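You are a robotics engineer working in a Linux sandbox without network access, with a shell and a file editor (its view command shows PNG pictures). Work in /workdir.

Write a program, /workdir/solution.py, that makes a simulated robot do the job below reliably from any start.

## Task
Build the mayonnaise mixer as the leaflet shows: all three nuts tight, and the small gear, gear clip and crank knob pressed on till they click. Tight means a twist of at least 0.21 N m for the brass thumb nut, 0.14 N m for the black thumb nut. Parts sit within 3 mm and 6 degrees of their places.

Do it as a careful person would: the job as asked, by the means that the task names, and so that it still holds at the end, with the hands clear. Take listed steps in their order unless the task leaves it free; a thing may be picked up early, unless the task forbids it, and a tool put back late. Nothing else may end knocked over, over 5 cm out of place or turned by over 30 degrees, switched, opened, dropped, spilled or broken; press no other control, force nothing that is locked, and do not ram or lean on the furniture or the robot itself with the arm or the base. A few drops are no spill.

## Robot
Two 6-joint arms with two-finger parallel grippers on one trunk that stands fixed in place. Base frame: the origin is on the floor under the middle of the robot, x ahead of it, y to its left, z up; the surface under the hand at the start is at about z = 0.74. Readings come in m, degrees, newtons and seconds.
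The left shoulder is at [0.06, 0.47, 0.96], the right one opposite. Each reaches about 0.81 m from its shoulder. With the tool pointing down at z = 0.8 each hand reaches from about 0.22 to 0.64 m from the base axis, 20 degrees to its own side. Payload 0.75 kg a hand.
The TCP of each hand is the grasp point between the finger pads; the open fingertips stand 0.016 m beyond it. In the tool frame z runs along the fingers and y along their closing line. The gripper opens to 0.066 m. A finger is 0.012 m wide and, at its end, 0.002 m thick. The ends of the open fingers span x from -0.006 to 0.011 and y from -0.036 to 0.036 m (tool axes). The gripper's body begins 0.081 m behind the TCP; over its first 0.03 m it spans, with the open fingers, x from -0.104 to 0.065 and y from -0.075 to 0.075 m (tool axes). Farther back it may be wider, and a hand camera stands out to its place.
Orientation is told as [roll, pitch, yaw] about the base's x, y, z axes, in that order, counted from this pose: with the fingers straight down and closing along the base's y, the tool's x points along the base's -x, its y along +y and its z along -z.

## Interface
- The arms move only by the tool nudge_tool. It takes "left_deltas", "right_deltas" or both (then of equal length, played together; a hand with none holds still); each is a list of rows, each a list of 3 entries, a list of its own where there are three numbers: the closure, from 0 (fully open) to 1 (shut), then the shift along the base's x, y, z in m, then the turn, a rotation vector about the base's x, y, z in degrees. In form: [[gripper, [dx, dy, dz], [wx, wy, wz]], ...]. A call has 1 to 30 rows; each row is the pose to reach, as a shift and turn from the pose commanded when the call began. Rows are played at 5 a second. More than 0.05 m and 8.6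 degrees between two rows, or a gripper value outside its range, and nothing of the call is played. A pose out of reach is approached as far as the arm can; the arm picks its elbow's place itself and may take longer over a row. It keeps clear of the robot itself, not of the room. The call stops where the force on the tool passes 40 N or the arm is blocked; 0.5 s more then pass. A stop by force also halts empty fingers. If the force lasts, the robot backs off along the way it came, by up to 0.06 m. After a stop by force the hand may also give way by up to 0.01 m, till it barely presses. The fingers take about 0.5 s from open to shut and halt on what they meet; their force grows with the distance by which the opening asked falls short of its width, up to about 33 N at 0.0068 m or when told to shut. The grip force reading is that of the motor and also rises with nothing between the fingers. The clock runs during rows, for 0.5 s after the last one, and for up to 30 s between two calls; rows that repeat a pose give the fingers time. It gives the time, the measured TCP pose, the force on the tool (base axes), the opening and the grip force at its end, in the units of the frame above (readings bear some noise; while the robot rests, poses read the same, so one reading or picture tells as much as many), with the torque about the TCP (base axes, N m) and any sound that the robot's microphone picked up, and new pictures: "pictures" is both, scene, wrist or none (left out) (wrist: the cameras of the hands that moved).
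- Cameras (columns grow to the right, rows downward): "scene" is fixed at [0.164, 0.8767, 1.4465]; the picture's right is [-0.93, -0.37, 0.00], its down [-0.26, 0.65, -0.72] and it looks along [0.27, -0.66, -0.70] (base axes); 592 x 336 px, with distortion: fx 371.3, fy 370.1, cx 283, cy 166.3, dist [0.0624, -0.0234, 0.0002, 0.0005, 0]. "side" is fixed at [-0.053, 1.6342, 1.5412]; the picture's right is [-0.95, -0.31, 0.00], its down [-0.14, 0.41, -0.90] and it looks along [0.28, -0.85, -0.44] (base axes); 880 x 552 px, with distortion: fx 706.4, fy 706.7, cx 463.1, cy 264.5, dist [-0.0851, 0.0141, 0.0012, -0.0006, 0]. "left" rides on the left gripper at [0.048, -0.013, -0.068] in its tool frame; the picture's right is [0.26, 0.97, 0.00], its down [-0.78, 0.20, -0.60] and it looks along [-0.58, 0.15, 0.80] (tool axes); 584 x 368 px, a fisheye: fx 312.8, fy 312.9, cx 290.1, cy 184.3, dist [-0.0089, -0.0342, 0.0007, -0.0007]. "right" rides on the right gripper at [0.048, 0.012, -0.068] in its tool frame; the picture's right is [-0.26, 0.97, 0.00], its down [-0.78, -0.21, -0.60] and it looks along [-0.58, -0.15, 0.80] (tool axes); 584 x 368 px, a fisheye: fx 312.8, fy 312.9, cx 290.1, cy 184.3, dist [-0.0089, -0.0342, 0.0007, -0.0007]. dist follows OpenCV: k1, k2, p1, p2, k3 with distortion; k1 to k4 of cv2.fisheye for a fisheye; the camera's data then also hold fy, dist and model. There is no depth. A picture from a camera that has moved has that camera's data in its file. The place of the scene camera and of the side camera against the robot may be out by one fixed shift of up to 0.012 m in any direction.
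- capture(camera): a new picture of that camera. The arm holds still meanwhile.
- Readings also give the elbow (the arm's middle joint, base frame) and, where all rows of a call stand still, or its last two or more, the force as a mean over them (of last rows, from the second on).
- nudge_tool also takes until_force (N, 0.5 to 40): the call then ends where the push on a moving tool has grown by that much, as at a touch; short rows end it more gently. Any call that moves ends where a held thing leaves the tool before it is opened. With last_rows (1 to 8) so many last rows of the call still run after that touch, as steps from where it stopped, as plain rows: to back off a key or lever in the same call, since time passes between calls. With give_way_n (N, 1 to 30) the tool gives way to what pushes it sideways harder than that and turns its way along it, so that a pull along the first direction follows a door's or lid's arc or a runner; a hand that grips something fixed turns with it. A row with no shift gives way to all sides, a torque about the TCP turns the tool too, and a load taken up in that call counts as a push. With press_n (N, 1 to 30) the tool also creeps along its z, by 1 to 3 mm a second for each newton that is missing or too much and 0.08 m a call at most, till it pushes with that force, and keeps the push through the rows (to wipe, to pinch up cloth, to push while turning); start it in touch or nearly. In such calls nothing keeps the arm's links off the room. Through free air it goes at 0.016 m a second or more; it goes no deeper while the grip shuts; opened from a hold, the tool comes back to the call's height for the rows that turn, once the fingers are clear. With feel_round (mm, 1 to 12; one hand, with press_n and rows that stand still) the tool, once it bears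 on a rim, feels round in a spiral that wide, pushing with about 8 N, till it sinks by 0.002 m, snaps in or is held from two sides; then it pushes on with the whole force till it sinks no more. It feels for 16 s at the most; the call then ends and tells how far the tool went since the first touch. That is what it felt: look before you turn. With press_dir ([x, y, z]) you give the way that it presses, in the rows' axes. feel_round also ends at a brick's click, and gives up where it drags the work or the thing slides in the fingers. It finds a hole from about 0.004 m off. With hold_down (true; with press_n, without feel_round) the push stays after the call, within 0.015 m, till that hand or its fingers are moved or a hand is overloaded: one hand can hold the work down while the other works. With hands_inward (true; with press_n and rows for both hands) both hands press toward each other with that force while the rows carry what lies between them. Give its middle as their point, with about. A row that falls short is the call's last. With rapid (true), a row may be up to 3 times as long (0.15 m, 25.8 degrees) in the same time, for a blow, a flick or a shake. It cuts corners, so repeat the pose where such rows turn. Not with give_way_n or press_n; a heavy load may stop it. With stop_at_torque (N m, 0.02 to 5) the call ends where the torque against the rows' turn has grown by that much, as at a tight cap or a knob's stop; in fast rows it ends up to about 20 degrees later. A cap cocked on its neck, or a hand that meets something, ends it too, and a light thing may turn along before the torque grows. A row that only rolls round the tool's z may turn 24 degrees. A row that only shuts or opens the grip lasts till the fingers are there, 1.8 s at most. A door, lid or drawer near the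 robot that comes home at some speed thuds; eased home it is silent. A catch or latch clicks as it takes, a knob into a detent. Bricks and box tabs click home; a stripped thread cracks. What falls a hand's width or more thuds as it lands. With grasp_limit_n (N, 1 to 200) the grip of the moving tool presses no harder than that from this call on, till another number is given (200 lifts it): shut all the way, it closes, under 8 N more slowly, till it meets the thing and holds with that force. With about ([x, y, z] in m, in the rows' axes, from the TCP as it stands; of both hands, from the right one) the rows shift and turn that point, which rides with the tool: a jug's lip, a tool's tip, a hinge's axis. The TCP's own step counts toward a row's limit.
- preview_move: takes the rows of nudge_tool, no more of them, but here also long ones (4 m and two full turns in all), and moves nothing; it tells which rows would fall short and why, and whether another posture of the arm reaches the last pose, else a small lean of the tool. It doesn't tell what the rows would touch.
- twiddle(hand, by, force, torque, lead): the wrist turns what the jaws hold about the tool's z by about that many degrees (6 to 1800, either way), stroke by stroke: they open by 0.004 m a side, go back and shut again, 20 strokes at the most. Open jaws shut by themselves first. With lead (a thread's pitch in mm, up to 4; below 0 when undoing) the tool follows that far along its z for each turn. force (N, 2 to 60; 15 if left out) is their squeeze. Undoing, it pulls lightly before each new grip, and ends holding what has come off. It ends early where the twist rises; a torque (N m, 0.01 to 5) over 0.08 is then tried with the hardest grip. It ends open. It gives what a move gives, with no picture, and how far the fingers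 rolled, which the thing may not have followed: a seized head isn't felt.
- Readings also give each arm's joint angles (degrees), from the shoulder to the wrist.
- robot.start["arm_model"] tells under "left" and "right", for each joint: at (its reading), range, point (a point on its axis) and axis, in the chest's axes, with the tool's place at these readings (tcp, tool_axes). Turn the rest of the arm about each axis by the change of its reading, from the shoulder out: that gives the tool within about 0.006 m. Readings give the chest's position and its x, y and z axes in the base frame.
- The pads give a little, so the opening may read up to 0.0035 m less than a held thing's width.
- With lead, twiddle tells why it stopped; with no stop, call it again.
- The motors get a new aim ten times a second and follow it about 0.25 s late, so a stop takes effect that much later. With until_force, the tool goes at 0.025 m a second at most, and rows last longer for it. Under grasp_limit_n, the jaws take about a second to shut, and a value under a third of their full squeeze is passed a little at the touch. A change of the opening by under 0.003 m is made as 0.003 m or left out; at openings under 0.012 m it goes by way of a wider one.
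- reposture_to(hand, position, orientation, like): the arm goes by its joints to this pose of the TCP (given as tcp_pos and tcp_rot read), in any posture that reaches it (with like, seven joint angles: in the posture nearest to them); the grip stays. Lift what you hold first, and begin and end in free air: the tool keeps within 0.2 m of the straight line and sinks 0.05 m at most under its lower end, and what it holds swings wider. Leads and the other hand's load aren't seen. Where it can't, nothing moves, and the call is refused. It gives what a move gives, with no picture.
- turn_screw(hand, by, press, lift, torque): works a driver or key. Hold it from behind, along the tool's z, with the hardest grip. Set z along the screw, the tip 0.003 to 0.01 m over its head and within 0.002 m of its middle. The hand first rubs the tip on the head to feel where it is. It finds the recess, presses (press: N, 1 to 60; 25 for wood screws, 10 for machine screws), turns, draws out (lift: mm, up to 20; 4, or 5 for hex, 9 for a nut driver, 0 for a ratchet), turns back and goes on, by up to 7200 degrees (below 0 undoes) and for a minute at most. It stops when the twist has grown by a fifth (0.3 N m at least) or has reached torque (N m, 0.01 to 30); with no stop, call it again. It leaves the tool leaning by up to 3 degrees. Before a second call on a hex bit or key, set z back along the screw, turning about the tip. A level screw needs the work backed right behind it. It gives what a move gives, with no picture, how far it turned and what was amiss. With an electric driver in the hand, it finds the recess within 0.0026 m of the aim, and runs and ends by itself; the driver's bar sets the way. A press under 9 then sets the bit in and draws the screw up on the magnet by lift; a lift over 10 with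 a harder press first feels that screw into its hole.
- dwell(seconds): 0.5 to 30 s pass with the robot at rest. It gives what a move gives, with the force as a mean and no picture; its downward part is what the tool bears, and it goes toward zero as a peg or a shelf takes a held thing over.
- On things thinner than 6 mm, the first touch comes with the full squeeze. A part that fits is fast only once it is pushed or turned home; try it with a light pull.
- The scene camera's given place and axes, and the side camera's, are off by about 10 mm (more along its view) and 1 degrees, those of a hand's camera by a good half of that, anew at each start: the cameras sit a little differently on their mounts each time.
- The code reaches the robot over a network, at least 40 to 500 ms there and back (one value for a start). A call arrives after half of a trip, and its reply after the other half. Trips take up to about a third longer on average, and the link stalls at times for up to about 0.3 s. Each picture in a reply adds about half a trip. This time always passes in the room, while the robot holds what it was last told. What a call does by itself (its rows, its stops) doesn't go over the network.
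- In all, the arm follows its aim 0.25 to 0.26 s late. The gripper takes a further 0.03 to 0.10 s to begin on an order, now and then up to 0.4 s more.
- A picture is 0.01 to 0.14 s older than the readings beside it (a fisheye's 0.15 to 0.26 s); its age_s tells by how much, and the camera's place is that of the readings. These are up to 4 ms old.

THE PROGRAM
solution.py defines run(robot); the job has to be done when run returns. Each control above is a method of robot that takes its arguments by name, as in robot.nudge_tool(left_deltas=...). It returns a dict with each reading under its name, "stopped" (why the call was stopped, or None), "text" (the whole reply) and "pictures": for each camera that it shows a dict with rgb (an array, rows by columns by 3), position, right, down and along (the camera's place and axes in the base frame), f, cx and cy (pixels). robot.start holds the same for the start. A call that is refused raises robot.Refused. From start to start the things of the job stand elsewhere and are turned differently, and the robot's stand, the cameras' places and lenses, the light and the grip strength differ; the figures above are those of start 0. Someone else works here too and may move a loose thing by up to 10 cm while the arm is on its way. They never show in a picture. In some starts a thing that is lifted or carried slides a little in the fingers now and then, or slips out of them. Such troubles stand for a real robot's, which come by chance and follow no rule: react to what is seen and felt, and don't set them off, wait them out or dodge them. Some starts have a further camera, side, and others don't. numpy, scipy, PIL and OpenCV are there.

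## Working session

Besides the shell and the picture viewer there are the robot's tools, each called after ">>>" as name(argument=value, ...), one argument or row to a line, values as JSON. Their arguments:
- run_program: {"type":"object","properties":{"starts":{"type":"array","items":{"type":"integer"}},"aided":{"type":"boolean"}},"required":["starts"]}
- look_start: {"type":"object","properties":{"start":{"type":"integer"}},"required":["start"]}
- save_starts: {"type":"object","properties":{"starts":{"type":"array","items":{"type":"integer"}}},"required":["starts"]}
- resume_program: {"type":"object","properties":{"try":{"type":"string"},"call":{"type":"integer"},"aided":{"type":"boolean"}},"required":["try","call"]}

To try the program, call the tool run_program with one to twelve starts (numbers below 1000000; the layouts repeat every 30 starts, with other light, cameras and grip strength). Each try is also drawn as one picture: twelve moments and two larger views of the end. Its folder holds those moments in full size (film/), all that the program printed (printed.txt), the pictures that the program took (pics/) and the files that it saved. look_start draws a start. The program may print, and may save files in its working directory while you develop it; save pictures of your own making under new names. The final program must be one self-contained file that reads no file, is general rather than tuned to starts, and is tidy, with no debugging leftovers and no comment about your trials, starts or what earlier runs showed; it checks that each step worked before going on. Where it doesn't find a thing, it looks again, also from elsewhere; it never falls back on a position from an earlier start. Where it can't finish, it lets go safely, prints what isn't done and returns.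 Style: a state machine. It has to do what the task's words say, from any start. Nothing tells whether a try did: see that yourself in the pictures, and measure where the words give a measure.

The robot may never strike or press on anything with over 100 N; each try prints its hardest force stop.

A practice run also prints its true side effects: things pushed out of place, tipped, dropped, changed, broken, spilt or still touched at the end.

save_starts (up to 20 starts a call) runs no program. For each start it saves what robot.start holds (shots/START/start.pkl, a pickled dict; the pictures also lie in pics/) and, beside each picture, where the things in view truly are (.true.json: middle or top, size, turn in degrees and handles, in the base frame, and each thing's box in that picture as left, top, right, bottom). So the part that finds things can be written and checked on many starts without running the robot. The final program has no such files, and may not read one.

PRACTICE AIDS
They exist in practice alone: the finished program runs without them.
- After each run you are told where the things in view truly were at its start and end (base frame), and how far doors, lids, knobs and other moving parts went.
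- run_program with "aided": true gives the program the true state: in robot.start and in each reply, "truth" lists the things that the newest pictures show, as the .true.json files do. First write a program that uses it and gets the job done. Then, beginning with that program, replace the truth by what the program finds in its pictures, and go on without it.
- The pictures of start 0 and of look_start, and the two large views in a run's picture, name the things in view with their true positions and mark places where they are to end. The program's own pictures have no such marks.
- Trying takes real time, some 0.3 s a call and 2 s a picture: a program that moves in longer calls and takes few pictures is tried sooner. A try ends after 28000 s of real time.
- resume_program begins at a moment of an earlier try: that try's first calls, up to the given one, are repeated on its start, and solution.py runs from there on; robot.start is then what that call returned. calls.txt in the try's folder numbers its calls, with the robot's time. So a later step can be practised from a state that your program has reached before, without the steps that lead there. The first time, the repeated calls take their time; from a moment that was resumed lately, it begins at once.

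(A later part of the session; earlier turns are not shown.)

```bash
cd /workdir; sed -n 1,330p src/80_assembly.py
```

```text
# ----------------------------------------------------------------------------
# The job, as a state machine: each state is a method that gives the next one.
# ----------------------------------------------------------------------------
PITCH, THREAD = 1.25, 7.5    # of the nuts: how far they sink in a turn, and in all
FREE_TURN = 2070    # the degrees that a nut turns before it comes near its seat
TIGHT = {'brass nut': 0.21, 'black nut': 0.14}    # N m
SEARCH_ORDER = (('deck', 'large gear', 'collar', 'middle gear'), ('lemon dripper', 'oil dripper', 'knob', 'brass nut'),
                ('jar',), ('beater',), ('small gear', 'black nut', 'needle', 'clip'))
MOST_SETBACKS, MOST_STOPOVERS = 14, 10    # for one thing
MOST_PULL = 38.0    # how far the base may be drawn from where it stood


@dataclass(eq=False)
class Thing:
    """One of the kit's parts, and its step in the leaflet."""
    part: Part
    parent: object    # the thing that it sits on
    seat: np.ndarray    # its pose on that thing
    depth: float    # how far it slides on or in
    rise: float    # how far over its seat it is clear of everything
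    joint: str
    pose: np.ndarray = None    # None while it is in a hand or hasn't been found
    placed: bool = False
    fast: bool = False
    done: bool = False
    turned: float = 0.0
    stops: float = 0.0    # how often the twist has ended a stroke
    fell: bool = False
    setbacks: int = 0
    searches: int = 0
    tries: int = 0    # how often it was to be taken from where it is
    stopovers: int = 0
    misfits: int = 0    # how often it didn't go on
    doubts: int = 0    # how often it was found wanting in its place
    missed_at: tuple = ()    # the spots where it was looked for in vain
    missed_by: tuple = ()    # the tool poses in which the fingers failed to take it

    @property
    def place(self):
        return self.parent.pose @ self.seat

    @property
    def middle(self):
        return apply(self.pose, self.part.middle)

    @property
    def tilts(self):
        return tuple(sorted({*self.part.tilts, *(self.part.tumbles if self.fell or len(self.missed_at) + self.searches > 2 else ())}))


def kit():
    """The things in the order of the leaflet's steps."""
    def thing(name, parent, at, depth, joint='rest', rise=0):
        things.append(Thing(PARTS[name], parent, pose(at), depth, max(depth, rise) + 12, joint))
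        return things[-1]
    base = Thing(PARTS['base'], None, None, 0, 0, 'rest', np.eye(4), placed=True, fast=True, done=True)
    things = [base]
    jar = thing('jar', base, (0, 0, BASE_TOP), 5)
    thing('beater', jar, (0, 0, 5), 20.5)
    thing('collar', jar, (0, 0, 68), 7)
    deck = thing('deck', base, (0, 0, POST_TOP), 23)
    for at in POSTS[:2]:
        thing('brass nut', base, (*at, POST_TOP + 10), 11.1, 'screw')
    thing('small gear', deck, (0, 0, 10), 16, 'press')
    thing('middle gear', deck, (33.1, 0, 10), 18)
    thing('clip', deck, (33.1, 0, 20), 8, 'press')
    crank = thing('large gear', deck, (93.8, 0, 10), 32)
    thing('black nut', deck, (93.8, 0, 32), 10, 'screw')
    thing('knob', crank, (*CRANK_PIN, 10), 12.5, 'press')
    cups = [thing(name, deck, (-28, y, -1.3), 11.1) for name, y in (('oil dripper', 24), ('lemon dripper', -24))]
    for cup in cups:
        thing('needle', cup, (0, 0, 10), 14, rise=40)
    return things


def thread_height(nut):
    return nut.place[2, 3] + max(THREAD - PITCH * nut.turned / 360, 0)


class Scene:
    """What is known of the table, and the looking that keeps it known."""

    def __init__(self, robot):
        self.hands = [Hand(robot, name) for name in SIDE]
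        self.hand = self.hands[1]
        self.things = kit()
        self.base, self.deck, self.crank, self.knob = map(self.named, ('base', 'deck', 'large gear', 'knob'))
        self.clutter = upright(ROOM_FOR_PARTS, ROOM_FOR_LEAFLET)
        self.home = self.base.middle    # where the base stood at first
        self.slid = np.zeros(3)    # how far it has been drawn since the tray was last seen
        self.mixer_lost = False

    def named(self, name):
        return next(thing for thing in self.things if thing.part.name == name)

    def missing(self):
        return [thing for thing in self.things if thing.pose is None]

    def shapes(self, *but):
        return [(thing.part.shape, thing.pose) for thing in self.things if thing.pose is not None and thing not in but]

    def hiders(self, *but):
        return upright(*STANDS) + self.shapes(*but)

    def obstacles(self, *but):
        robot = pose(np.mean([hand.errors[:3] - hand.shoulder for hand in self.hands], 0))
        return upright(*SURFACES) + [(ROBOT_PLATE, robot)] + self.clutter + self.hiders(*but)

    def neighbours(self, thing, within):
        """The loose things next to one, the nearest first."""
        gaps = {other: distances(apply(other.pose, other.part.shape.skin), [(thing.part.shape, thing.pose)], within).min()
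                for other in self.things if other is not thing and other.pose is not None and not other.placed}
        return sorted((other for other in gaps if gaps[other] < within), key=gaps.get)

    def use(self, hand):
        """Makes room for that hand."""
        if self.hand is not hand:
            park(self.hand, self.obstacles())
        self.hand = hand

    def look_at(self, at, distance, count=1, steepness=0.85, but=None):
        """Pictures of a spot from several sides, as near to that distance as a hand can get."""
        obstacles, hiders = self.obstacles(), self.hiders(but)
        for further in (0, 45, 105, 180):
            for hand in sorted(self.hands, key=lambda hand: norm(hand.errors[:2] - at[:2]) - 120 * (hand is self.hand)):
                q, sides = lookouts(hand, at, distance + further, obstacles)
                if len(q) < 20:
                    continue
                self.use(hand)
                hidden = np.any([shape.hides(apply(inv(T), at + 200 * sides), apply(inv(T), at)) for shape, T in hiders], 0)
                views, cost = [], 5 * np.abs(sides[:, 2] - steepness) + 4 * hidden
                for _ in range(count):
                    if clearance(hand.tool[None], OPEN_GRIPPER, obstacles)[0] > 8:
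                        hand.set_opening(FULL_OPENING)
                    choice = np.argmin(cost + 0.3 * effort(hand, q))
                    views.append(look_from(hand, q[choice], obstacles))
                    cost += 3 * np.maximum(0, 1 - angle(sides, sides[choice]) / 45)
                return views
        return []

    def look_over(self, xs, ys, distance, steepness):
        """Pictures of the table at a grid of spots, from well above what may lie there."""
        known, self.clutter = self.clutter, self.clutter + upright(ROOM_FOR_PARTS)
        try:
            return [view for k, y in enumerate(ys[::-SIDE[self.hand.name]]) for x in xs[::(-1) ** k]
                    for view in self.look_at(np.array([x, y, 0]), distance, steepness=steepness)]
        finally:
            self.clutter = known

    def find(self, charts, things, taken=()):
        """Gives each of the things the best fit in the charts that no other thing has a better claim to, and that
        is clear of the shapes that are taken. A weak fit has to wait for a second search, among fewer spots."""
        for names, least in product(SEARCH_ORDER, (0.4, 0.2)):
            wanted, claims = [thing for thing in things if thing.part.name in names and thing.pose is None], []
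            for part, thing in {thing.part: thing for thing in wanted}.items():
                count = sum(other.part is part for other in wanted) + len(thing.missed_at)
                for fit in (fit for chart in charts for fit in search_chart(chart, part, count, self.hiders() + self.clutter, thing.tilts)):
                    doubts = sum(norm(apply(fit.pose, part.middle) - at) < 25 for at in thing.missed_at)
                    doubts += 2 * overlaps(part, fit.pose, self.clutter) + 0.5 * (off_tray(apply(fit.pose, part.middle)) > 70)
                    claims.append((fit.score * 0.7 ** doubts, part, rested(part, fit.pose, self.shapes())))
            for score, part, T in sorted(claims, key=lambda claim: -claim[0]):
                thing = next((thing for thing in wanted if thing.part is part and thing.pose is None), None)
                note('claim', part.name, score, apply(T, part.middle), bool(thing)) if score > least and not overlaps(part, T, [*taken, *self.shapes()]) else 0
                if thing and score > least and not overlaps(part, T, [*taken, *self.shapes()]):
                    thing.pose = T

    def search(self, things, around=None):
        """Looks for the things round a spot, or over the whole table."""
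        if around is None:
            views = self.look_over((-125, 0, 140), np.linspace(-520, 580, 9), 250, (0.95, 0.85, 0.75)[things[0].searches % 3])
            low, high = (-215, -680), (340, 760)
        else:
            x, y, _ = around
            views = self.look_over((x - 55, x + 55), (y - 60, y + 60), 230, 1.0)
            low, high = (max(x - 170, -215), y - 170), (x + 170, y + 170)
        charts = [Chart(views, low, high, self.shapes(), height=height) for height in (9, 58)]
        if things[0].fell and self.deck.placed:
            charts.append(Chart(views, (-130, -160), (150, 160), self.shapes(), DECK_TOP))
        self.find(charts, things, [(cup.part.shape, cup.place) for cup in self.things if 'dripper' in cup.part.name and self.deck.placed])

    def spot(self, thing, views, least=0.33):
        """Looks for a loose thing close to where it was last seen. False if it isn't there."""
        part, others = thing.part, self.hiders(thing)
        fit = best_fit(views, part, [(1.0, thing.pose)] + search_near(views, part, thing.middle, 14, others, thing.tilts), others)
        note('spot', part.name, fit.score, fit.count, apply(fit.pose, part.middle) - thing.middle, angle(fit.pose[:3, 2], Z), above_ground(part, fit.pose, others))
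        if fit.score > least:
            thing.pose = rested(part, fit.pose, others)
        return fit.score > least

    def in_place(self, thing, views):
        """The fit of a thing that has been put in its place. A needle may lean any way in its dripper, and the knob
        may have turned the crank."""
        guesses = [thing.pose]
        if thing.part.name == 'needle':
            guesses += list(thing.place @ spin(2, np.arange(0, 360, 60)) @ spin(1, 3.5))
        if thing is self.knob:
            guesses += list(self.crank.pose @ spin(2, np.arange(-24, 25, 6)) @ thing.seat)
        fit = max((refit(views, thing.part, T, self.hiders(thing), 2.5, 3) for T in guesses), key=lambda fit: fit.score)
        if thing is self.knob and fit.score > 0.4:
            self.turn_crank(apply(fit.pose, thing.part.middle))
        return fit

    def move_mixer(self, step):
        for thing in self.things:
            if thing.placed:
                thing.pose = step @ thing.pose

    def follow_mixer(self, views):
        """Allows for a slip of the base on the tray; the deck shows it best once it is on. False if it isn't seen."""
        root = self.deck if self.deck.done else self.base
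        shape, others = root.part.shape, self.hiders(root)

        def best(starts, reach):
            fits = [fit_shape(views, shape, T, [4, 4, 1.5, 0.2, 0.2, 1.5], reach, others) for T in starts]
            return max(fits, key=lambda fit: fit.score)
        fit = max(best([root.pose], 8), best([root.pose], 18), key=lambda fit: fit.score)
        if fit.score < 0.65:
            x, y, way = grid((-10, 0, 10), (-10, 0, 10), np.arange(-15, 16, 5))
            fit = best([fit.pose, best(root.pose @ shift(x, y) @ spin(2, way), 14).pose], 8)
        note('mixer', fit.score, fit.count, twist(fit.pose, root.pose), 'base', self.base.pose[:2, 3], heading(self.base.pose[:3, 0]))
        if fit.score < 0.5 or fit.count < 130:
            return False
        step = levelled(fit.pose) @ inv(levelled(root.pose))
        if np.linalg.norm(apply(step, BASE.skin) - BASE.skin, axis=1).max() > 1.8:
            self.move_mixer(step)
        for view in views:
            view.pose = root.pose @ inv(fit.pose) @ view.pose
        return True

    def follow_tray(self, views):
        """Allows for the tray having slid along with the base. False if it isn't seen."""
        fits = [fit_shape(views, TRAY, pose(share * self.slid), [8, 8, 1.5, 0.2, 0.2, 2], 14, self.shapes()) for share in np.linspace(0, 1, 5)]
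        fit = max(fits, key=lambda fit: fit.score)
        note('tray', fit.score, fit.count, twist(fit.pose, np.eye(4)), self.slid)
        if fit.score > 0.4:
            self.move_tray(levelled(fit.pose))
        return fit.score > 0.4

    def move_tray(self, step):
        """As places are told from the tray, it is all else that shifts."""
        back = inv(step)
        for hand in self.hands:
            hand.errors[:4] = *apply(back, hand.errors[:3]), hand.errors[3] + heading(back[:3, 0])
        for thing in self.things:
            if thing.pose is not None and (thing.placed or off_tray(thing.middle) > 0):
                thing.pose = back @ thing.pose
        self.clutter, self.home, self.slid = [(shape, back @ T) for shape, T in self.clutter], apply(back, self.home), np.zeros(3)

    def follow_crank(self, views):
        """Sees where the crank's pin is while that is bare, as the large gear is free to turn."""
        gear, others = self.crank, self.hiders(self.crank)
        if gear.placed and not self.knob.placed:
            fit = turned_to_pin(views, gear.part, refit(views, gear.part, gear.pose, others).pose, others)
            note('crank', fit.score, heading(fit.pose[:3, 0]), heading(gear.pose[:3, 0]))
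            if fit.score > 0.4:
                gear.pose = gear.pose @ spin(2, heading(fit.pose[:3, 0]) - heading(gear.pose[:3, 0]))

    def turn_crank(self, toward):
        """Allows for the crank's pin having gone round to that point. Gives the pin's shift."""
        before = self.knob.place[:3, 3]
        self.crank.pose = self.crank.pose @ spin(2, heading(apply(inv(self.crank.pose), toward)))
        return self.knob.place[:3, 3] - before

    def takes(self, thing, obstacles):
        """The holds that take the thing. One that is like a failed one costs more."""
        poses = thing.pose @ thing.part.spins
        tools = poses @ np.array([grip.pose for grip in thing.part.grips])[:, None]
        alike = sum((np.abs(tools[..., :3, 1] @ T[:3, 1]) > 0.92) & (tools[..., :3, 2] @ T[:3, 2] > 0.96) for T in thing.missed_by)
        return holds(self.hands, thing.part, poses, LIFT, obstacles, 0.5, 2.5 * alike)

    def can_take(self, thing, obstacles):
        return min(hold.cost for hold in self.takes(thing, obstacles)) < 12

    def pull_steps(self):
        """The shifts of the base that there is room for, beginning with none. The tray goes along for half the way at least."""
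        loose = np.vstack([apply(T, shape.skin) for shape, T in self.hiders(*(thing for thing in self.things if thing.placed))])
        steps = spin(2, np.arange(90, 271, 5))[:, None, :3, 0] * np.arange(4, 2 * MOST_PULL, 2)[:, None]
        gap = min(distances(loose, base_among(self.shapes()), 10).min() - 1, 9)
        room = np.array([[distances(loose - step / 2, base_among(self.shapes()), 10).min() > gap for step in row] for row in steps])
        near_home = np.linalg.norm(steps + self.base.middle - self.home, axis=2) < MOST_PULL
        return np.vstack([np.zeros(3), steps[np.cumprod(room, 1).astype(bool) & near_home]])

    def pull_for_crank(self):
        """The shift of the base that brings the crank's axle into easy reach. None if there is no need, or little to gain."""
        steps = self.pull_steps()
        axle = apply(self.base.pose, (*POSTS[2], 0)) + steps
        far = np.min([np.linalg.norm(axle[:, :2] - hand.errors[:2], axis=1) for hand in self.hands], 0)
        cost = np.maximum(far, EASY_REACH) + 0.2 * np.linalg.norm(steps, axis=1)
        return steps[cost.argmin()] if cost[0] > max(cost.min() + 10, HARD_REACH) else None

    def pull_from(self, thing):
        """The shift of the base that leaves most room round a thing beside the tray. None if that is of no use."""
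        steps = self.pull_steps()
        posts = apply(self.base.pose, [(*at, 0) for at in POSTS]) + steps[:, None]
        room = np.linalg.norm((posts - thing.middle)[..., :2], axis=2).min(1)
        return steps[room.argmax()] if off_tray(thing.middle) > 0 and room[0] < min(room.max() - 10, 120) else None


class Assembly:
    def __init__(self, robot):
        self.robot = robot
        self.scene = Scene(robot)
        self.step = self.scene.things[0]    # the thing whose turn it is
        self.thing = self.grip = self.taken = self.goal = None    # the thing in work, its grip, and where it comes from and goes to
        self.stopover = self.inspected = False
        self.mishaps = 0    # since the part in the hand was taken
        self.clicks = self.pulls = 0
        self.pull = None    # the shift that the base is to make
        self.stroke = 0, 0    # on a nut: where it begins, and its length

    @property
    def hand(self):
        return self.scene.hand

    def run(self, state):
        while state:
            note('STATE', state.__name__, self.step.part.name)
            checkpoint((self, state.__name__), state.__name__)
            try:
                state = state()
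            except (Trouble, self.robot.Refused) as trouble:
                print(f'Setback: {trouble}.')
                note('SETBACK', trouble)
                self.step.setbacks += 1
                over = self.step.setbacks - MOST_SETBACKS
                state = self.recover if over < 0 else self.give_up if over < 3 else None

    # Getting to know the arms and the table

    def locate_mixer(self):
```

```bash
cd /workdir; sed -n 330,800p src/80_assembly.py
```

```text
    def locate_mixer(self):
        """Finds the base roughly with all cameras. Before another look, one of the hands goes elsewhere."""
        hands, pictures = self.scene.hands, self.robot.start['pictures']
        if self.step.setbacks:
            park(hands[self.step.setbacks % 2], upright(*SURFACES, ROOM_FOR_PARTS))
            pictures = {name: self.robot.capture(camera=name)['pictures'][name] for name in pictures}
        origin = find_mixer(pictures.values())
        for hand in hands:
            hand.expect(origin)
        return self.calibrate_arms

    def calibrate_arms(self):
        for hand in self.scene.hands:
            self.scene.use(hand)
            calibrate(hand, self.scene.obstacles())
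        return self.survey

    def survey(self):
        scene = self.scene
        views = scene.look_over((-115, 105), np.linspace(-480, 540, 9), 260, 1.0)
        for hand in scene.hands:
            hand.cast[:] = colour_cast([view for view in views if view.hand is hand])
        charts, leaflet = [Chart(views, (-205, -580), (300, 720), scene.shapes(), height=height) for height in (9, 58)], find_leaflet(views)
        scene.clutter = upright(ROOM_FOR_LEAFLET) if leaflet is None else [(LEAFLET.shape, leaflet)]
        scene.find(charts, [thing for thing in scene.things if thing.part.name in SEARCH_ORDER[0]])
        scene.clutter += charts[0].cloth(scene.hiders())
        scene.find(charts, scene.missing())
        if scene.missing():
            scene.search(scene.missing())
        for first, second in zip(scene.things, scene.things[1:]):
            if first.part is second.part and second.pose is not None and first.middle[1] < second.middle[1]:
                first.pose, second.pose = second.pose, first.pose
        return self.choose_part

    # Finding the next part

    def choose_part(self):
        """The next part is that of the next step. Before the deck goes on, what it would shut in is moved."""
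        scene = self.scene
        waiting = [thing for thing in scene.things if not thing.done]
        if not waiting:
            return self.finish if self.inspected else self.inspect
        self.step = self.thing = step = waiting[0]
        if scene.mixer_lost:
            return self.find_base
        if self.wants_pull():
            return self.pull_base
        if step.placed:
            return self.check_part
        if step is scene.deck:
            mixer = [(BASE, scene.base.pose), (step.part.shape, step.place)]
            for thing in waiting[1:]:
                if thing.pose is not None and not thing.stopovers and distances(thing.middle[None], mixer[:1], 90)[0] < 80:
                    if not scene.can_take(thing, upright(*SURFACES) + mixer):
                        return self.set_aside(thing)
        return self.search_part if step.pose is None else self.look_at_part

    def set_aside(self, thing):
        self.thing = thing
        thing.stopovers += 1
        return self.look_at_part

    def look_at_part(self):
        """Looks closely at the part, and if it doesn't show, from further off, where the hand shades it less."""
        scene, thing = self.scene, self.thing
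        misses, thing.tries = len(thing.missed_at), thing.tries + 1
        for look in range(2 if thing.tries <= 4 else 0):
            steepness = (0.75, 0.85, 0.95)[(misses + thing.tries + look) % 3]
            views = scene.look_at(thing.middle, 125 + 50 * look + 0.43 * thing.part.size, 2, steepness, thing)
            if views and scene.spot(thing, views, 0.33 if look else max(0.33 - 0.02 * misses, 0.26)):
                for other in scene.neighbours(thing, 45):
                    if other.part.size < 200:
                        scene.spot(other, views)
                return self.plan_move
        thing.missed_at, thing.pose, thing.tries = thing.missed_at + (thing.middle,), None, 0
        raise Trouble(f'the {thing.part.name} is not where it was')

    def search_part(self):
        """Looks round the spot where the part was, and every other time over the whole table."""
        scene, thing = self.scene, self.thing
        thing.searches += 1
        scene.search([thing], thing.missed_at[-1] if thing.missed_at and thing.searches % 2 else None)
        if thing.pose is None:
            raise Trouble(f'the {thing.part.name} is not to be seen')
        return self.look_at_part

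    # Shifting the base, where the hands lack reach or room

    def wants_pull(self, thing=None):
        """Whether to draw the base away from that thing, or else to bring the crank's end within reach."""
        if self.pulls > 3 or not (thing or self.step.part.name in ('large gear', 'black nut')):
            return False
        self.pull = self.scene.pull_from(thing) if thing else self.scene.pull_for_crank()
        return self.pull is not None

    def pull_base(self):
        """Draws the base a little nearer by one of its posts."""
        scene, base, grips = self.scene, self.scene.base, self.scene.base.part.grips
        self.pulls += 1
        ends = (base.pose, scene.obstacles()), (pose(self.pull) @ base.pose, scene.obstacles(*(thing for thing in scene.things if thing.placed)))
        costs = np.array([sum(grip_costs(hand, grips, T[None], 0, obstacles, 0.5)[:, 0] for T, obstacles in ends) for hand in scene.hands])
        costs += [grip.cost + angle((grip.touch - base.part.middle) * (1, 1, 0), self.pull) / 25 for grip in grips]
        k, choice = np.unravel_index(costs.argmin(), costs.shape)
        hand, grip = scene.hands[k], grips[choice]
        note('pull', hand.name, self.pull, costs.min(), grip.touch, grip.lean, heading(grip.pose[:3, 2]))
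        if np.isfinite(costs.min()):
            self.thing, self.grip = base, grip
            scene.use(hand)
            seen = grasp(hand, base.part, grip, base.pose, scene.obstacles(), scene.hiders(base))
            scene.slid, scene.mixer_lost = drag(hand, apply(inv(hand.tool) @ seen, grip.touch), self.pull), True
            scene.move_mixer(pose(scene.slid))
            work_fingers(hand, grip.opening)
            back_off(hand)
        return self.choose_part

    def find_base(self):
        scene, steepness = self.scene, (0.9, 0.8, 0.97)[self.step.setbacks % 3]
        if scene.slid.any() and not scene.follow_tray(scene.look_over((-20,), SIDE[self.hand.name] * np.array([220, 380]), 280, steepness)):
            raise Trouble('the tray is not where it was')
        views = scene.look_at(apply(scene.base.pose, (20, 0, POST_TOP)), 220, 2, steepness, scene.deck)
        if not scene.follow_mixer(views):
            raise Trouble('the mixer is not where it was')
        note('BASE', truth_of(self, scene.deck), yaw_of(scene.deck))
        scene.follow_crank(views)
        scene.mixer_lost = False
        return self.choose_part

    # Moving it

    def goals_of(self, thing):
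        """The poses that the thing may have in its place, and what speaks against each. The crank's pin is to
        point ahead as in the leaflet, unless that is too far for the hands."""
        if thing.part.name != 'large gear':
            return thing.place @ thing.part.spins, 0.0
        ways = np.arange(0, 360, 30)
        goals = thing.place @ spin(2, ways)
        far = np.min([np.linalg.norm(apply(goals, (*CRANK_PIN, 0))[:, :2] - hand.errors[:2], axis=1) for hand in self.scene.hands], 0)
        return goals, 7.0 * (ways > 0) + np.maximum(far - 735, 0) / 4

    def plan_move(self):
        """Takes the part straight to its place if one hand can do that well, else by way of the tray."""
        scene, thing, part = self.scene, self.thing, self.thing.part
        takes = scene.takes(thing, scene.obstacles())
        if not np.isfinite(min(hold.cost for hold in takes)):
            return self.make_room
        obstacles, direct = scene.obstacles(thing), np.inf
        if thing is self.step:
            goals, extra = self.goals_of(thing)
            extra = extra + np.array([[np.inf if grip.lean == ENDWISE else 0] for grip in part.grips])
            gives = holds(scene.hands, part, goals, thing.rise, obstacles + [(part.shape, goals[0])], 1.0, extra)
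            take, give = min(zip(takes, gives), key=lambda pair: pair[0].cost + pair[1].cost)
            direct, self.goal, self.stopover = take.cost + give.cost, give.pose, False
            note('plan', take.hand.name, direct, 'least', min(hold.cost for hold in takes), min(hold.cost for hold in gives), 'lean', take.grip.lean, take.grip.touch, take.grip.opening)
        else:
            gives = [Hold(grip.cost, hand, grip, None) for hand in scene.hands for grip in part.grips]
            obstacles += [(Shape().tube(90, 0, 160), shift(*at[:2])) for at in (scene.base.middle, self.step.middle)]
        ideal = min(hold.cost for hold in takes) + min(hold.cost for hold in gives)
        if direct > ideal + 3.5 + 3 * thing.stopovers and thing.stopovers < MOST_STOPOVERS:
            cost, first, rest = plan_stopover(part, takes, gives, scene.hiders(thing) + scene.clutter, obstacles)
            note('stopover', cost, first and (first.hand.name, first.grip.lean, rest[:3, 3].round(), angle(rest[:3, 2], Z).round()))
            if cost < direct + 2.5 - 3 * thing.stopovers:
                take, self.goal, self.stopover, direct = first, rest, True, cost
        if not np.isfinite(direct):
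            raise Trouble(f'there is no way to move the {part.name}')
        scene.use(take.hand)
        self.grip, thing.pose = take.grip, take.pose
        return self.take_part

    def make_room(self):
        """Sets aside a neighbour that keeps the fingers from the part, or draws the base away from it."""
        scene, thing = self.scene, self.thing
        near = [other for other in scene.neighbours(thing, 110) if other is not self.step and other.stopovers < 3]
        for group in [[other] for other in near] + [near[:2], near]:
            if group and scene.can_take(thing, scene.obstacles(*group)):
                for other in group:
                    if scene.can_take(other, scene.obstacles()):
                        return self.set_aside(other)
        if self.wants_pull(thing):
            thing.stopovers = 0
            return self.pull_base
        thing.tries += 1
        raise Trouble(f'there is no way to take the {thing.part.name}')

    def take_part(self):
        scene, thing, part, hand, grip = self.scene, self.thing, self.thing.part, self.hand, self.grip
        thing.missed_by += thing.pose @ grip.pose,
        self.taken = grasp(hand, part, grip, thing.pose, scene.obstacles(), scene.hiders(thing))
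        hand.load = part.shape, squared(inv(hand.tool) @ self.taken, grip)
        thing.pose, thing.missed_at, thing.searches, thing.tries = None, (), 0, 0
        lifted = shift(z=np.array([LIFT / 2, LIFT])) @ hand.tool
        overhung = thing.fell and clearance(lifted, gripper_points(hand.opening), scene.obstacles()).min() < 0
        go_straight(hand, hand.tool @ shift(z=-STANDOFF) if overhung else lifted[1], 8, rest=2, pictures='wrist')
        measure_load(hand, part, grip)
        thing.missed_by, self.mishaps = (), 0
        return self.put_down if self.stopover else self.carry_part

    def bring_over(self, goal, rise, higher=12):
        """Carries the part to that height over a pose, and sees how it is held then."""
        hand = self.hand
        travel(hand, hand.joints_for(tool_for(hand, goal, rise + higher)), self.scene.obstacles())
        for _ in range(3):
            go_straight(hand, tool_for(hand, goal, rise), 8, rest=2, pictures='wrist')
            if measure_load(hand, self.thing.part, self.grip) < 3:
                break

    def put_down(self):
        hand, goal = self.hand, self.goal
        self.bring_over(goal, 20)
        hand.steer(tool_for(hand, goal, 5), hand.load[1][:3, 3])
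        hand.steer(tool_for(hand, goal, -1), hand.load[1][:3, 3], 2.0, touching=True)
        if height_over(hand, goal) > 0.5:
            bear_down(hand, goal, 2.5)
        note('put down', twist(hand.tool @ hand.load[1], goal))
        self.thing.stopovers += self.thing is self.step
        self.let_go()
        return self.choose_part

    def carry_part(self):
        scene, thing, hand, grip = self.scene, self.thing, self.hand, self.grip
        (goals, extra), parent = self.goals_of(thing), thing.parent
        cost = access(hand, goals @ inv(hand.load[1]), grip.opening, thing.rise, scene.obstacles()) + extra
        unlike_plan = np.linalg.norm(goals[:, :3, 0] - self.goal[:3, 0], axis=1)
        seat = inv(parent.pose) @ goals[cost.argmin() if np.isfinite(cost.min()) else unlike_plan.argmin()]
        self.bring_over(parent.pose @ seat, thing.rise, 45 if thing.part.name == 'collar' else 12)
        if thing.misfits:
            scene.follow_mixer([hand.view()])
        fit = fit_shape([hand.view()], parent.part.shape, parent.pose, [1, 1, 0.3, 0.3, 0.3, 0.3], 6, scene.hiders(parent), pivot=seat[:3, 3])
        note('parent', fit.score, fit.count, twist(fit.pose @ seat, parent.pose @ seat))
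        self.goal = (fit.pose if fit.score > 0.35 else parent.pose) @ seat
        return self.fit_part

    # Fitting it

    def fit_part(self):
        scene, thing, hand = self.scene, self.thing, self.hand
        self.clicks = hand.clicks
        entered = THREAD + 1.4 if thing.joint == 'screw' else max(thing.depth - 3.3, 1.6)
        if not slide_on(hand, self.goal, thing.depth, entered + min(0.4 * thing.misfits, 1.2), 9 if thing is scene.knob else 6):
            thing.misfits += 1
            raise Trouble(f'the {thing.part.name} does not go on')
        if thing is scene.knob:
            self.goal = pose(scene.turn_crank((hand.tool @ hand.load[1])[:3, 3])) @ self.goal
        return {'rest': self.seat_part, 'press': self.press_part, 'screw': self.start_nut}[thing.joint]

    def let_go(self):
        hand = self.hand
        self.thing.pose, hand.load = hand.tool @ hand.load[1], None
        ease(hand)
        work_fingers(hand, self.grip.opening)
        back_off(hand)

    def seat_part(self):
        thing = self.thing
        push_home(self.hand, self.goal, 2.5)
        if height_over(self.hand, self.goal) > min(thing.depth / 2, 5.5):
            raise Trouble(f'the {thing.part.name} does not go home')
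        thing.placed = thing.fast = True
        self.let_go()
        return self.check_part

    def press_part(self):
        thing, hand = self.thing, self.hand
        push_home(hand, self.goal, 3.5)
        if height_over(hand, self.goal) > min(thing.depth / 2 + 0.5, 5.5):
            raise Trouble(f'the {thing.part.name} does not go home')
        thing.placed, thing.fast = True, press_down(hand, self.goal, np.arange(9, hand.squeeze, 4), self.clicks)
        self.let_go()
        thing.pose = self.goal
        return self.check_part

    def press_top(self):
        """Presses the part home with the fingertips, which takes no grip."""
        scene, thing = self.scene, self.thing
        top = thing.pose @ shift(z=thing.part.shape.skin[:, 2].max())
        tools, corners = pressing_tools(top)
        costs = np.array([access(hand, shift(z=3) @ tools, 3, 15, scene.obstacles()) + (angle(tools[:, :3, 2], -Z) / 35) ** 2 for hand in scene.hands])
        k, choice = np.unravel_index(costs.argmin(), costs.shape)
        if not np.isfinite(costs.min()):
            raise Trouble(f'there is no way to press the {thing.part.name}')
        hand, tool, corner = scene.hands[k], tools[choice], corners[choice]
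        scene.use(hand)
        hand.set_opening(3)
        view = look_from(hand, hand.joints_for(shift(z=18) @ tool), scene.obstacles())
        fit = refit([view], thing.part, thing.pose, scene.hiders(thing), 1.0, 0.3)
        note('top', hand.name, angle(tool[:3, 2], -Z), fit.score, twist(fit.pose, thing.pose))
        tool = pose(fit.pose[:3, 3] - thing.pose[:3, 3]) @ tool
        hand.steer(shift(z=4) @ tool, corner)
        hand.settle(shift(z=4) @ tool, corner)
        hand.steer(tool, corner, 2.0, touching=True)
        hand.load = Shape(), pose(corner)
        try:
            thing.fast = press_down(hand, tool @ pose(corner), (5, 12, 18, 24, 30, 35), hand.clicks)
        finally:
            hand.load = None
        go_straight(hand, shift(z=25) @ hand.tool, 8)
        if not thing.fast:
            self.doubt('did not click', thing.pose)
        return self.check_part

    def start_nut(self):
        """Turns the nut onto its thread as far as the hand can from where it is."""
        thing, hand, goal = self.thing, self.hand, self.goal
        centre, G = shift(z=height_over(hand, goal)) @ goal, inv(hand.load[1])
        _, begin, length = best_stroke(hand, centre, G, self.grip.width, self.scene.obstacles())
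        thing.placed, thing.stops, thing.turned = True, 0, float(np.clip(length - begin % 360, 0, 180))
        note('first stroke', begin, length, thing.turned, height_over(hand, goal))
        if thing.turned:
            sweep(hand, centre, G, 0, -thing.turned, PITCH * thing.turned / 360, touching=True, push=hand.pushing(-2 * Z, hand.load[1][:3, 3]))
        self.let_go()
        thing.pose = shift(z=THREAD - PITCH * thing.turned / 360) @ goal
        return self.check_part

    def reach_for_nut(self):
        """Brings the fingers round the nut in the way that gives the best strokes."""
        scene, thing, part = self.scene, self.thing, self.thing.part
        if self.wants_pull():
            return self.pull_base
        obstacles, centre = scene.obstacles(thing), thing.pose
        hand, grip, (_, begin, length) = max(
            ((hand, grip, best_stroke(hand, centre, grip.pose, grip.opening, obstacles))
             for hand in scene.hands for grip in part.grips if grip.opening > grip.width + 10 and abs(grip.lean) < 80),
            key=lambda way: way[2][0] - 0.6 * way[1].cost + 0.2 * (way[0] is self.hand))
        note('strokes', hand.name, grip.lean, length, hand.joints_for(centre @ spin(2, np.array([begin, begin - length / 2, begin - length])) @ grip.pose)[:, 2])
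        if length < 20:
            raise Trouble(f'there is no room to turn the {part.name}')
        scene.use(hand)
        hand.set_opening(grip.opening)
        view = look_from(hand, hand.joints_for(centre @ spin(2, begin) @ grip.pose @ shift(z=-STANDOFF)), scene.obstacles())
        fit = refit([view], part, centre, scene.hiders(thing), 1.0, 0.5)
        note('nut', fit.score, twist(fit.pose, centre))
        self.goal = pose((*(fit.pose if fit.score > 0.3 else centre)[:2, 3], thread_height(thing)), centre[:3, :3])
        self.grip, self.stroke = grip, (begin, length)
        go_straight(hand, self.goal @ spin(2, begin) @ grip.pose, 6)
        return self.turn_nut

    def turn_nut(self):
        """Makes one stroke. The nut is tight once the twist has ended several, or the fingers have long slid on it at
        their hardest grip. Near the seat the strokes are slow, since the hand swings back by what it overruns a stop,
        and the last motion is forward. If the nut draws the fingers aside, it is looked at anew."""
        thing, hand, grip, centre, (begin, length) = self.thing, self.hand, self.grip, self.goal, self.stroke
        tool = centre @ spin(2, begin) @ grip.pose
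        hand.settle(tool, (0, 0, 10), 2.0, 2, 3.0)
        work_fingers(hand, 0)
        if not holding(hand, grip):
            raise Trouble(f'the fingers missed the {thing.part.name}')
        centre[:2, 3] += 0.7 * tool[:2, 1] * apply(inv(tool) @ hand.tool, (0, 0, 10))[1]
        slow = thing.stops or thing.turned > FREE_TURN - 10
        stroke = min(length, 35 if slow else FREE_TURN - thing.turned)
        torque = TIGHT[thing.part.name] * (1.17 if thing.turned < FREE_TURN + 300 else 1.03) if slow else 0.16
        reply = sweep(hand, centre, grip.pose, begin, begin - stroke, PITCH * stroke / 360, 2.0 if slow else 7.8, touching=True, stop_at_torque=torque)
        turned = wrap(begin - stroke / 2 - heading((inv(centre) @ hand.tool @ inv(grip.pose))[:3, 0])) + stroke / 2
        thing.turned += turned
        if 'torque' in (reply['stopped'] or ''):
            thing.stops += 1 if slow else 0.5
        elif thing.turned < FREE_TURN:
            thing.stops = 0
        thing.fast = thing.stops + (turned < 15) + max(thing.turned - FREE_TURN, 0) / 330 >= 3
        centre[2, 3] = thing.pose[2, 3] = thread_height(thing)
        note('stroke', turned, thing.turned, thing.stops, twist(hand.tool, centre @ spin(2, begin - turned) @ grip.pose)[:3], centre[:2, 3] - thing.pose[:2, 3], reply[hand.name + '_torque'][2], hand.squeeze, str(reply['stopped'])[:16], reply.get('heard', ''), yaw_of(thing))
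        if thing.fast:
            sweep(hand, centre, grip.pose, begin - turned, begin - turned - 6, pace=2.0, touching=True)
            note('last bit', hand.reply[hand.name + '_torque'][2], hand.reply.get('heard', ''), yaw_of(thing))
        work_fingers(hand, grip.opening)
        if thing.fast or norm(centre[:2, 3] - thing.pose[:2, 3]) > 5:
            back_off(hand)
            return self.check_part
        sweep(hand, centre, grip.pose, begin - turned, begin, pace=16, rapid=True)
        return self.turn_nut

    # Checking it

    def check_part(self):
        """Sees that the part is in its place; a click has told that already. One that isn't fast is made fast."""
        scene, thing, part = self.scene, self.thing, self.thing.part
        views = scene.look_at(thing.middle, 150 + 0.3 * part.size, 2, (0.8, 0.9, 0.7)[thing.setbacks % 3], thing)
        if thing is not scene.deck:
            scene.follow_mixer(views)
        scene.follow_crank(views)
        fit = scene.in_place(thing, views)
        off, tilt = fit.pose[:3, 3] - thing.place[:3, 3], angle(fit.pose[:3, 2], Z)
        note('CHECK', part.name, fit.score, fit.count, off, tilt, truth_of(self, thing))
        least, aside, lean = (0.38, 6.5, 9) if part.name == 'needle' else (0.3, 4.5, 6)
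        if thing.fast and thing.joint == 'press':
            off[:] = 0
        elif fit.score < least or norm(off[:2]) > aside or tilt > lean or off[2] > 3 + THREAD * (thing.joint == 'screw'):
            self.doubt('is not in its place', fit.pose if fit.score > least else None)
        elif thing.fast and off[2] > 3:
            thing.fast, thing.stops, thing.turned = False, 0, FREE_TURN - 360 * (off[2] - 2) / PITCH
            raise Trouble(f'the {part.name} is not down')
        thing.done = thing.fast
        off[2] *= not thing.fast
        thing.pose = thing.place if thing is scene.deck else pose(thing.place[:3, 3] + off) @ spin(2, heading(fit.pose[:3, 0]))
        return self.choose_part if thing.done else self.reach_for_nut if thing.joint == 'screw' else self.press_top

    def inspect(self):
        """The first needle stands loose while the second goes in beside it, so it is checked once more."""
        self.inspected, self.scene.named('needle').done = True, False
        return self.choose_part

    def doubt(self, fault, seen):
        """Has the mixer looked at anew, and a needle's dripper. A part that is found wanting twice is taken anew
        from where it is seen, and so is the needle that it held."""
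        scene, thing = self.scene, self.thing
        thing.doubts += 1
        scene.mixer_lost = thing is not scene.deck
        if thing.part.name == 'needle':
            thing.parent.done = False
        if thing.doubts % 2 == 0:
            for lost in [thing] + [other for other in scene.things if other.parent is thing and other.placed]:
                lost.missed_at, lost.fell = (lost.middle,), True
                lost.pose, lost.placed, lost.fast, lost.done = seen if lost is thing else None, False, False, False
        raise Trouble(f'the {thing.part.name} {fault}')

    # Setbacks, and the end

    def recover(self):
        """Gets the hand clear, and goes on from how things are."""
        scene, thing, hand = self.scene, self.thing, self.hand
        if thing is None:
            return self.locate_mixer
        if hand.load and holding(hand, self.grip) and not thing.placed:
            ease(hand)
            back_off(hand)
            self.mishaps += 1
            return self.change_hold if self.mishaps % 3 == 0 else self.put_down if self.stopover else self.carry_part
        if hand.load:
            thing.fell, thing.missed_at = True, (apply(hand.tool @ hand.load[1], thing.part.middle),)
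        if hand.closure == 1:
            hand.load = None
            work_fingers(hand, self.grip.opening)
        if clearance(hand.tool[None], moving_points(hand), scene.obstacles())[0] < 15:
            back_off(hand)
        return self.choose_part

    def change_hold(self):
        """Has the part put down on a free spot to be taken anew, if the hand can get to one, and the mixer looked at."""
        scene, hand, part = self.scene, self.hand, self.thing.part
        poses = np.concatenate([resting_poses(part, tilt, scene.hiders() + scene.clutter).reshape(-1, 4, 4) for tilt in part.rests])
        costs = access(hand, poses @ inv(hand.load[1]), self.grip.opening, LIFT, scene.obstacles()) if len(poses) else [np.inf]
        if np.isfinite(min(costs)):
            self.goal, self.stopover, scene.mixer_lost = poses[np.argmin(costs)], True, True
        return self.put_down if self.stopover else self.carry_part

    def give_up(self):
        """Puts down what the hand holds: on a free spot, or else where it was taken."""
        hand = self.hand
        if hand.load and holding(hand, self.grip):
            back_off(hand)
            self.goal = self.taken
            self.change_hold()
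            self.put_down()
        elif hand.closure == 1:
            hand.load = None
            work_fingers(hand, self.grip.opening)
            back_off(hand)
        return self.finish

    def finish(self):
        park(self.hand, self.scene.obstacles())


def run(robot):
    job = Assembly(robot)
    job.run(job.locate_mixer)
    left = [thing.part.name for thing in job.scene.things if not thing.done]
    print('Not done: ' + ', '.join(left) + '.' if left else 'The mixer is built.')
```

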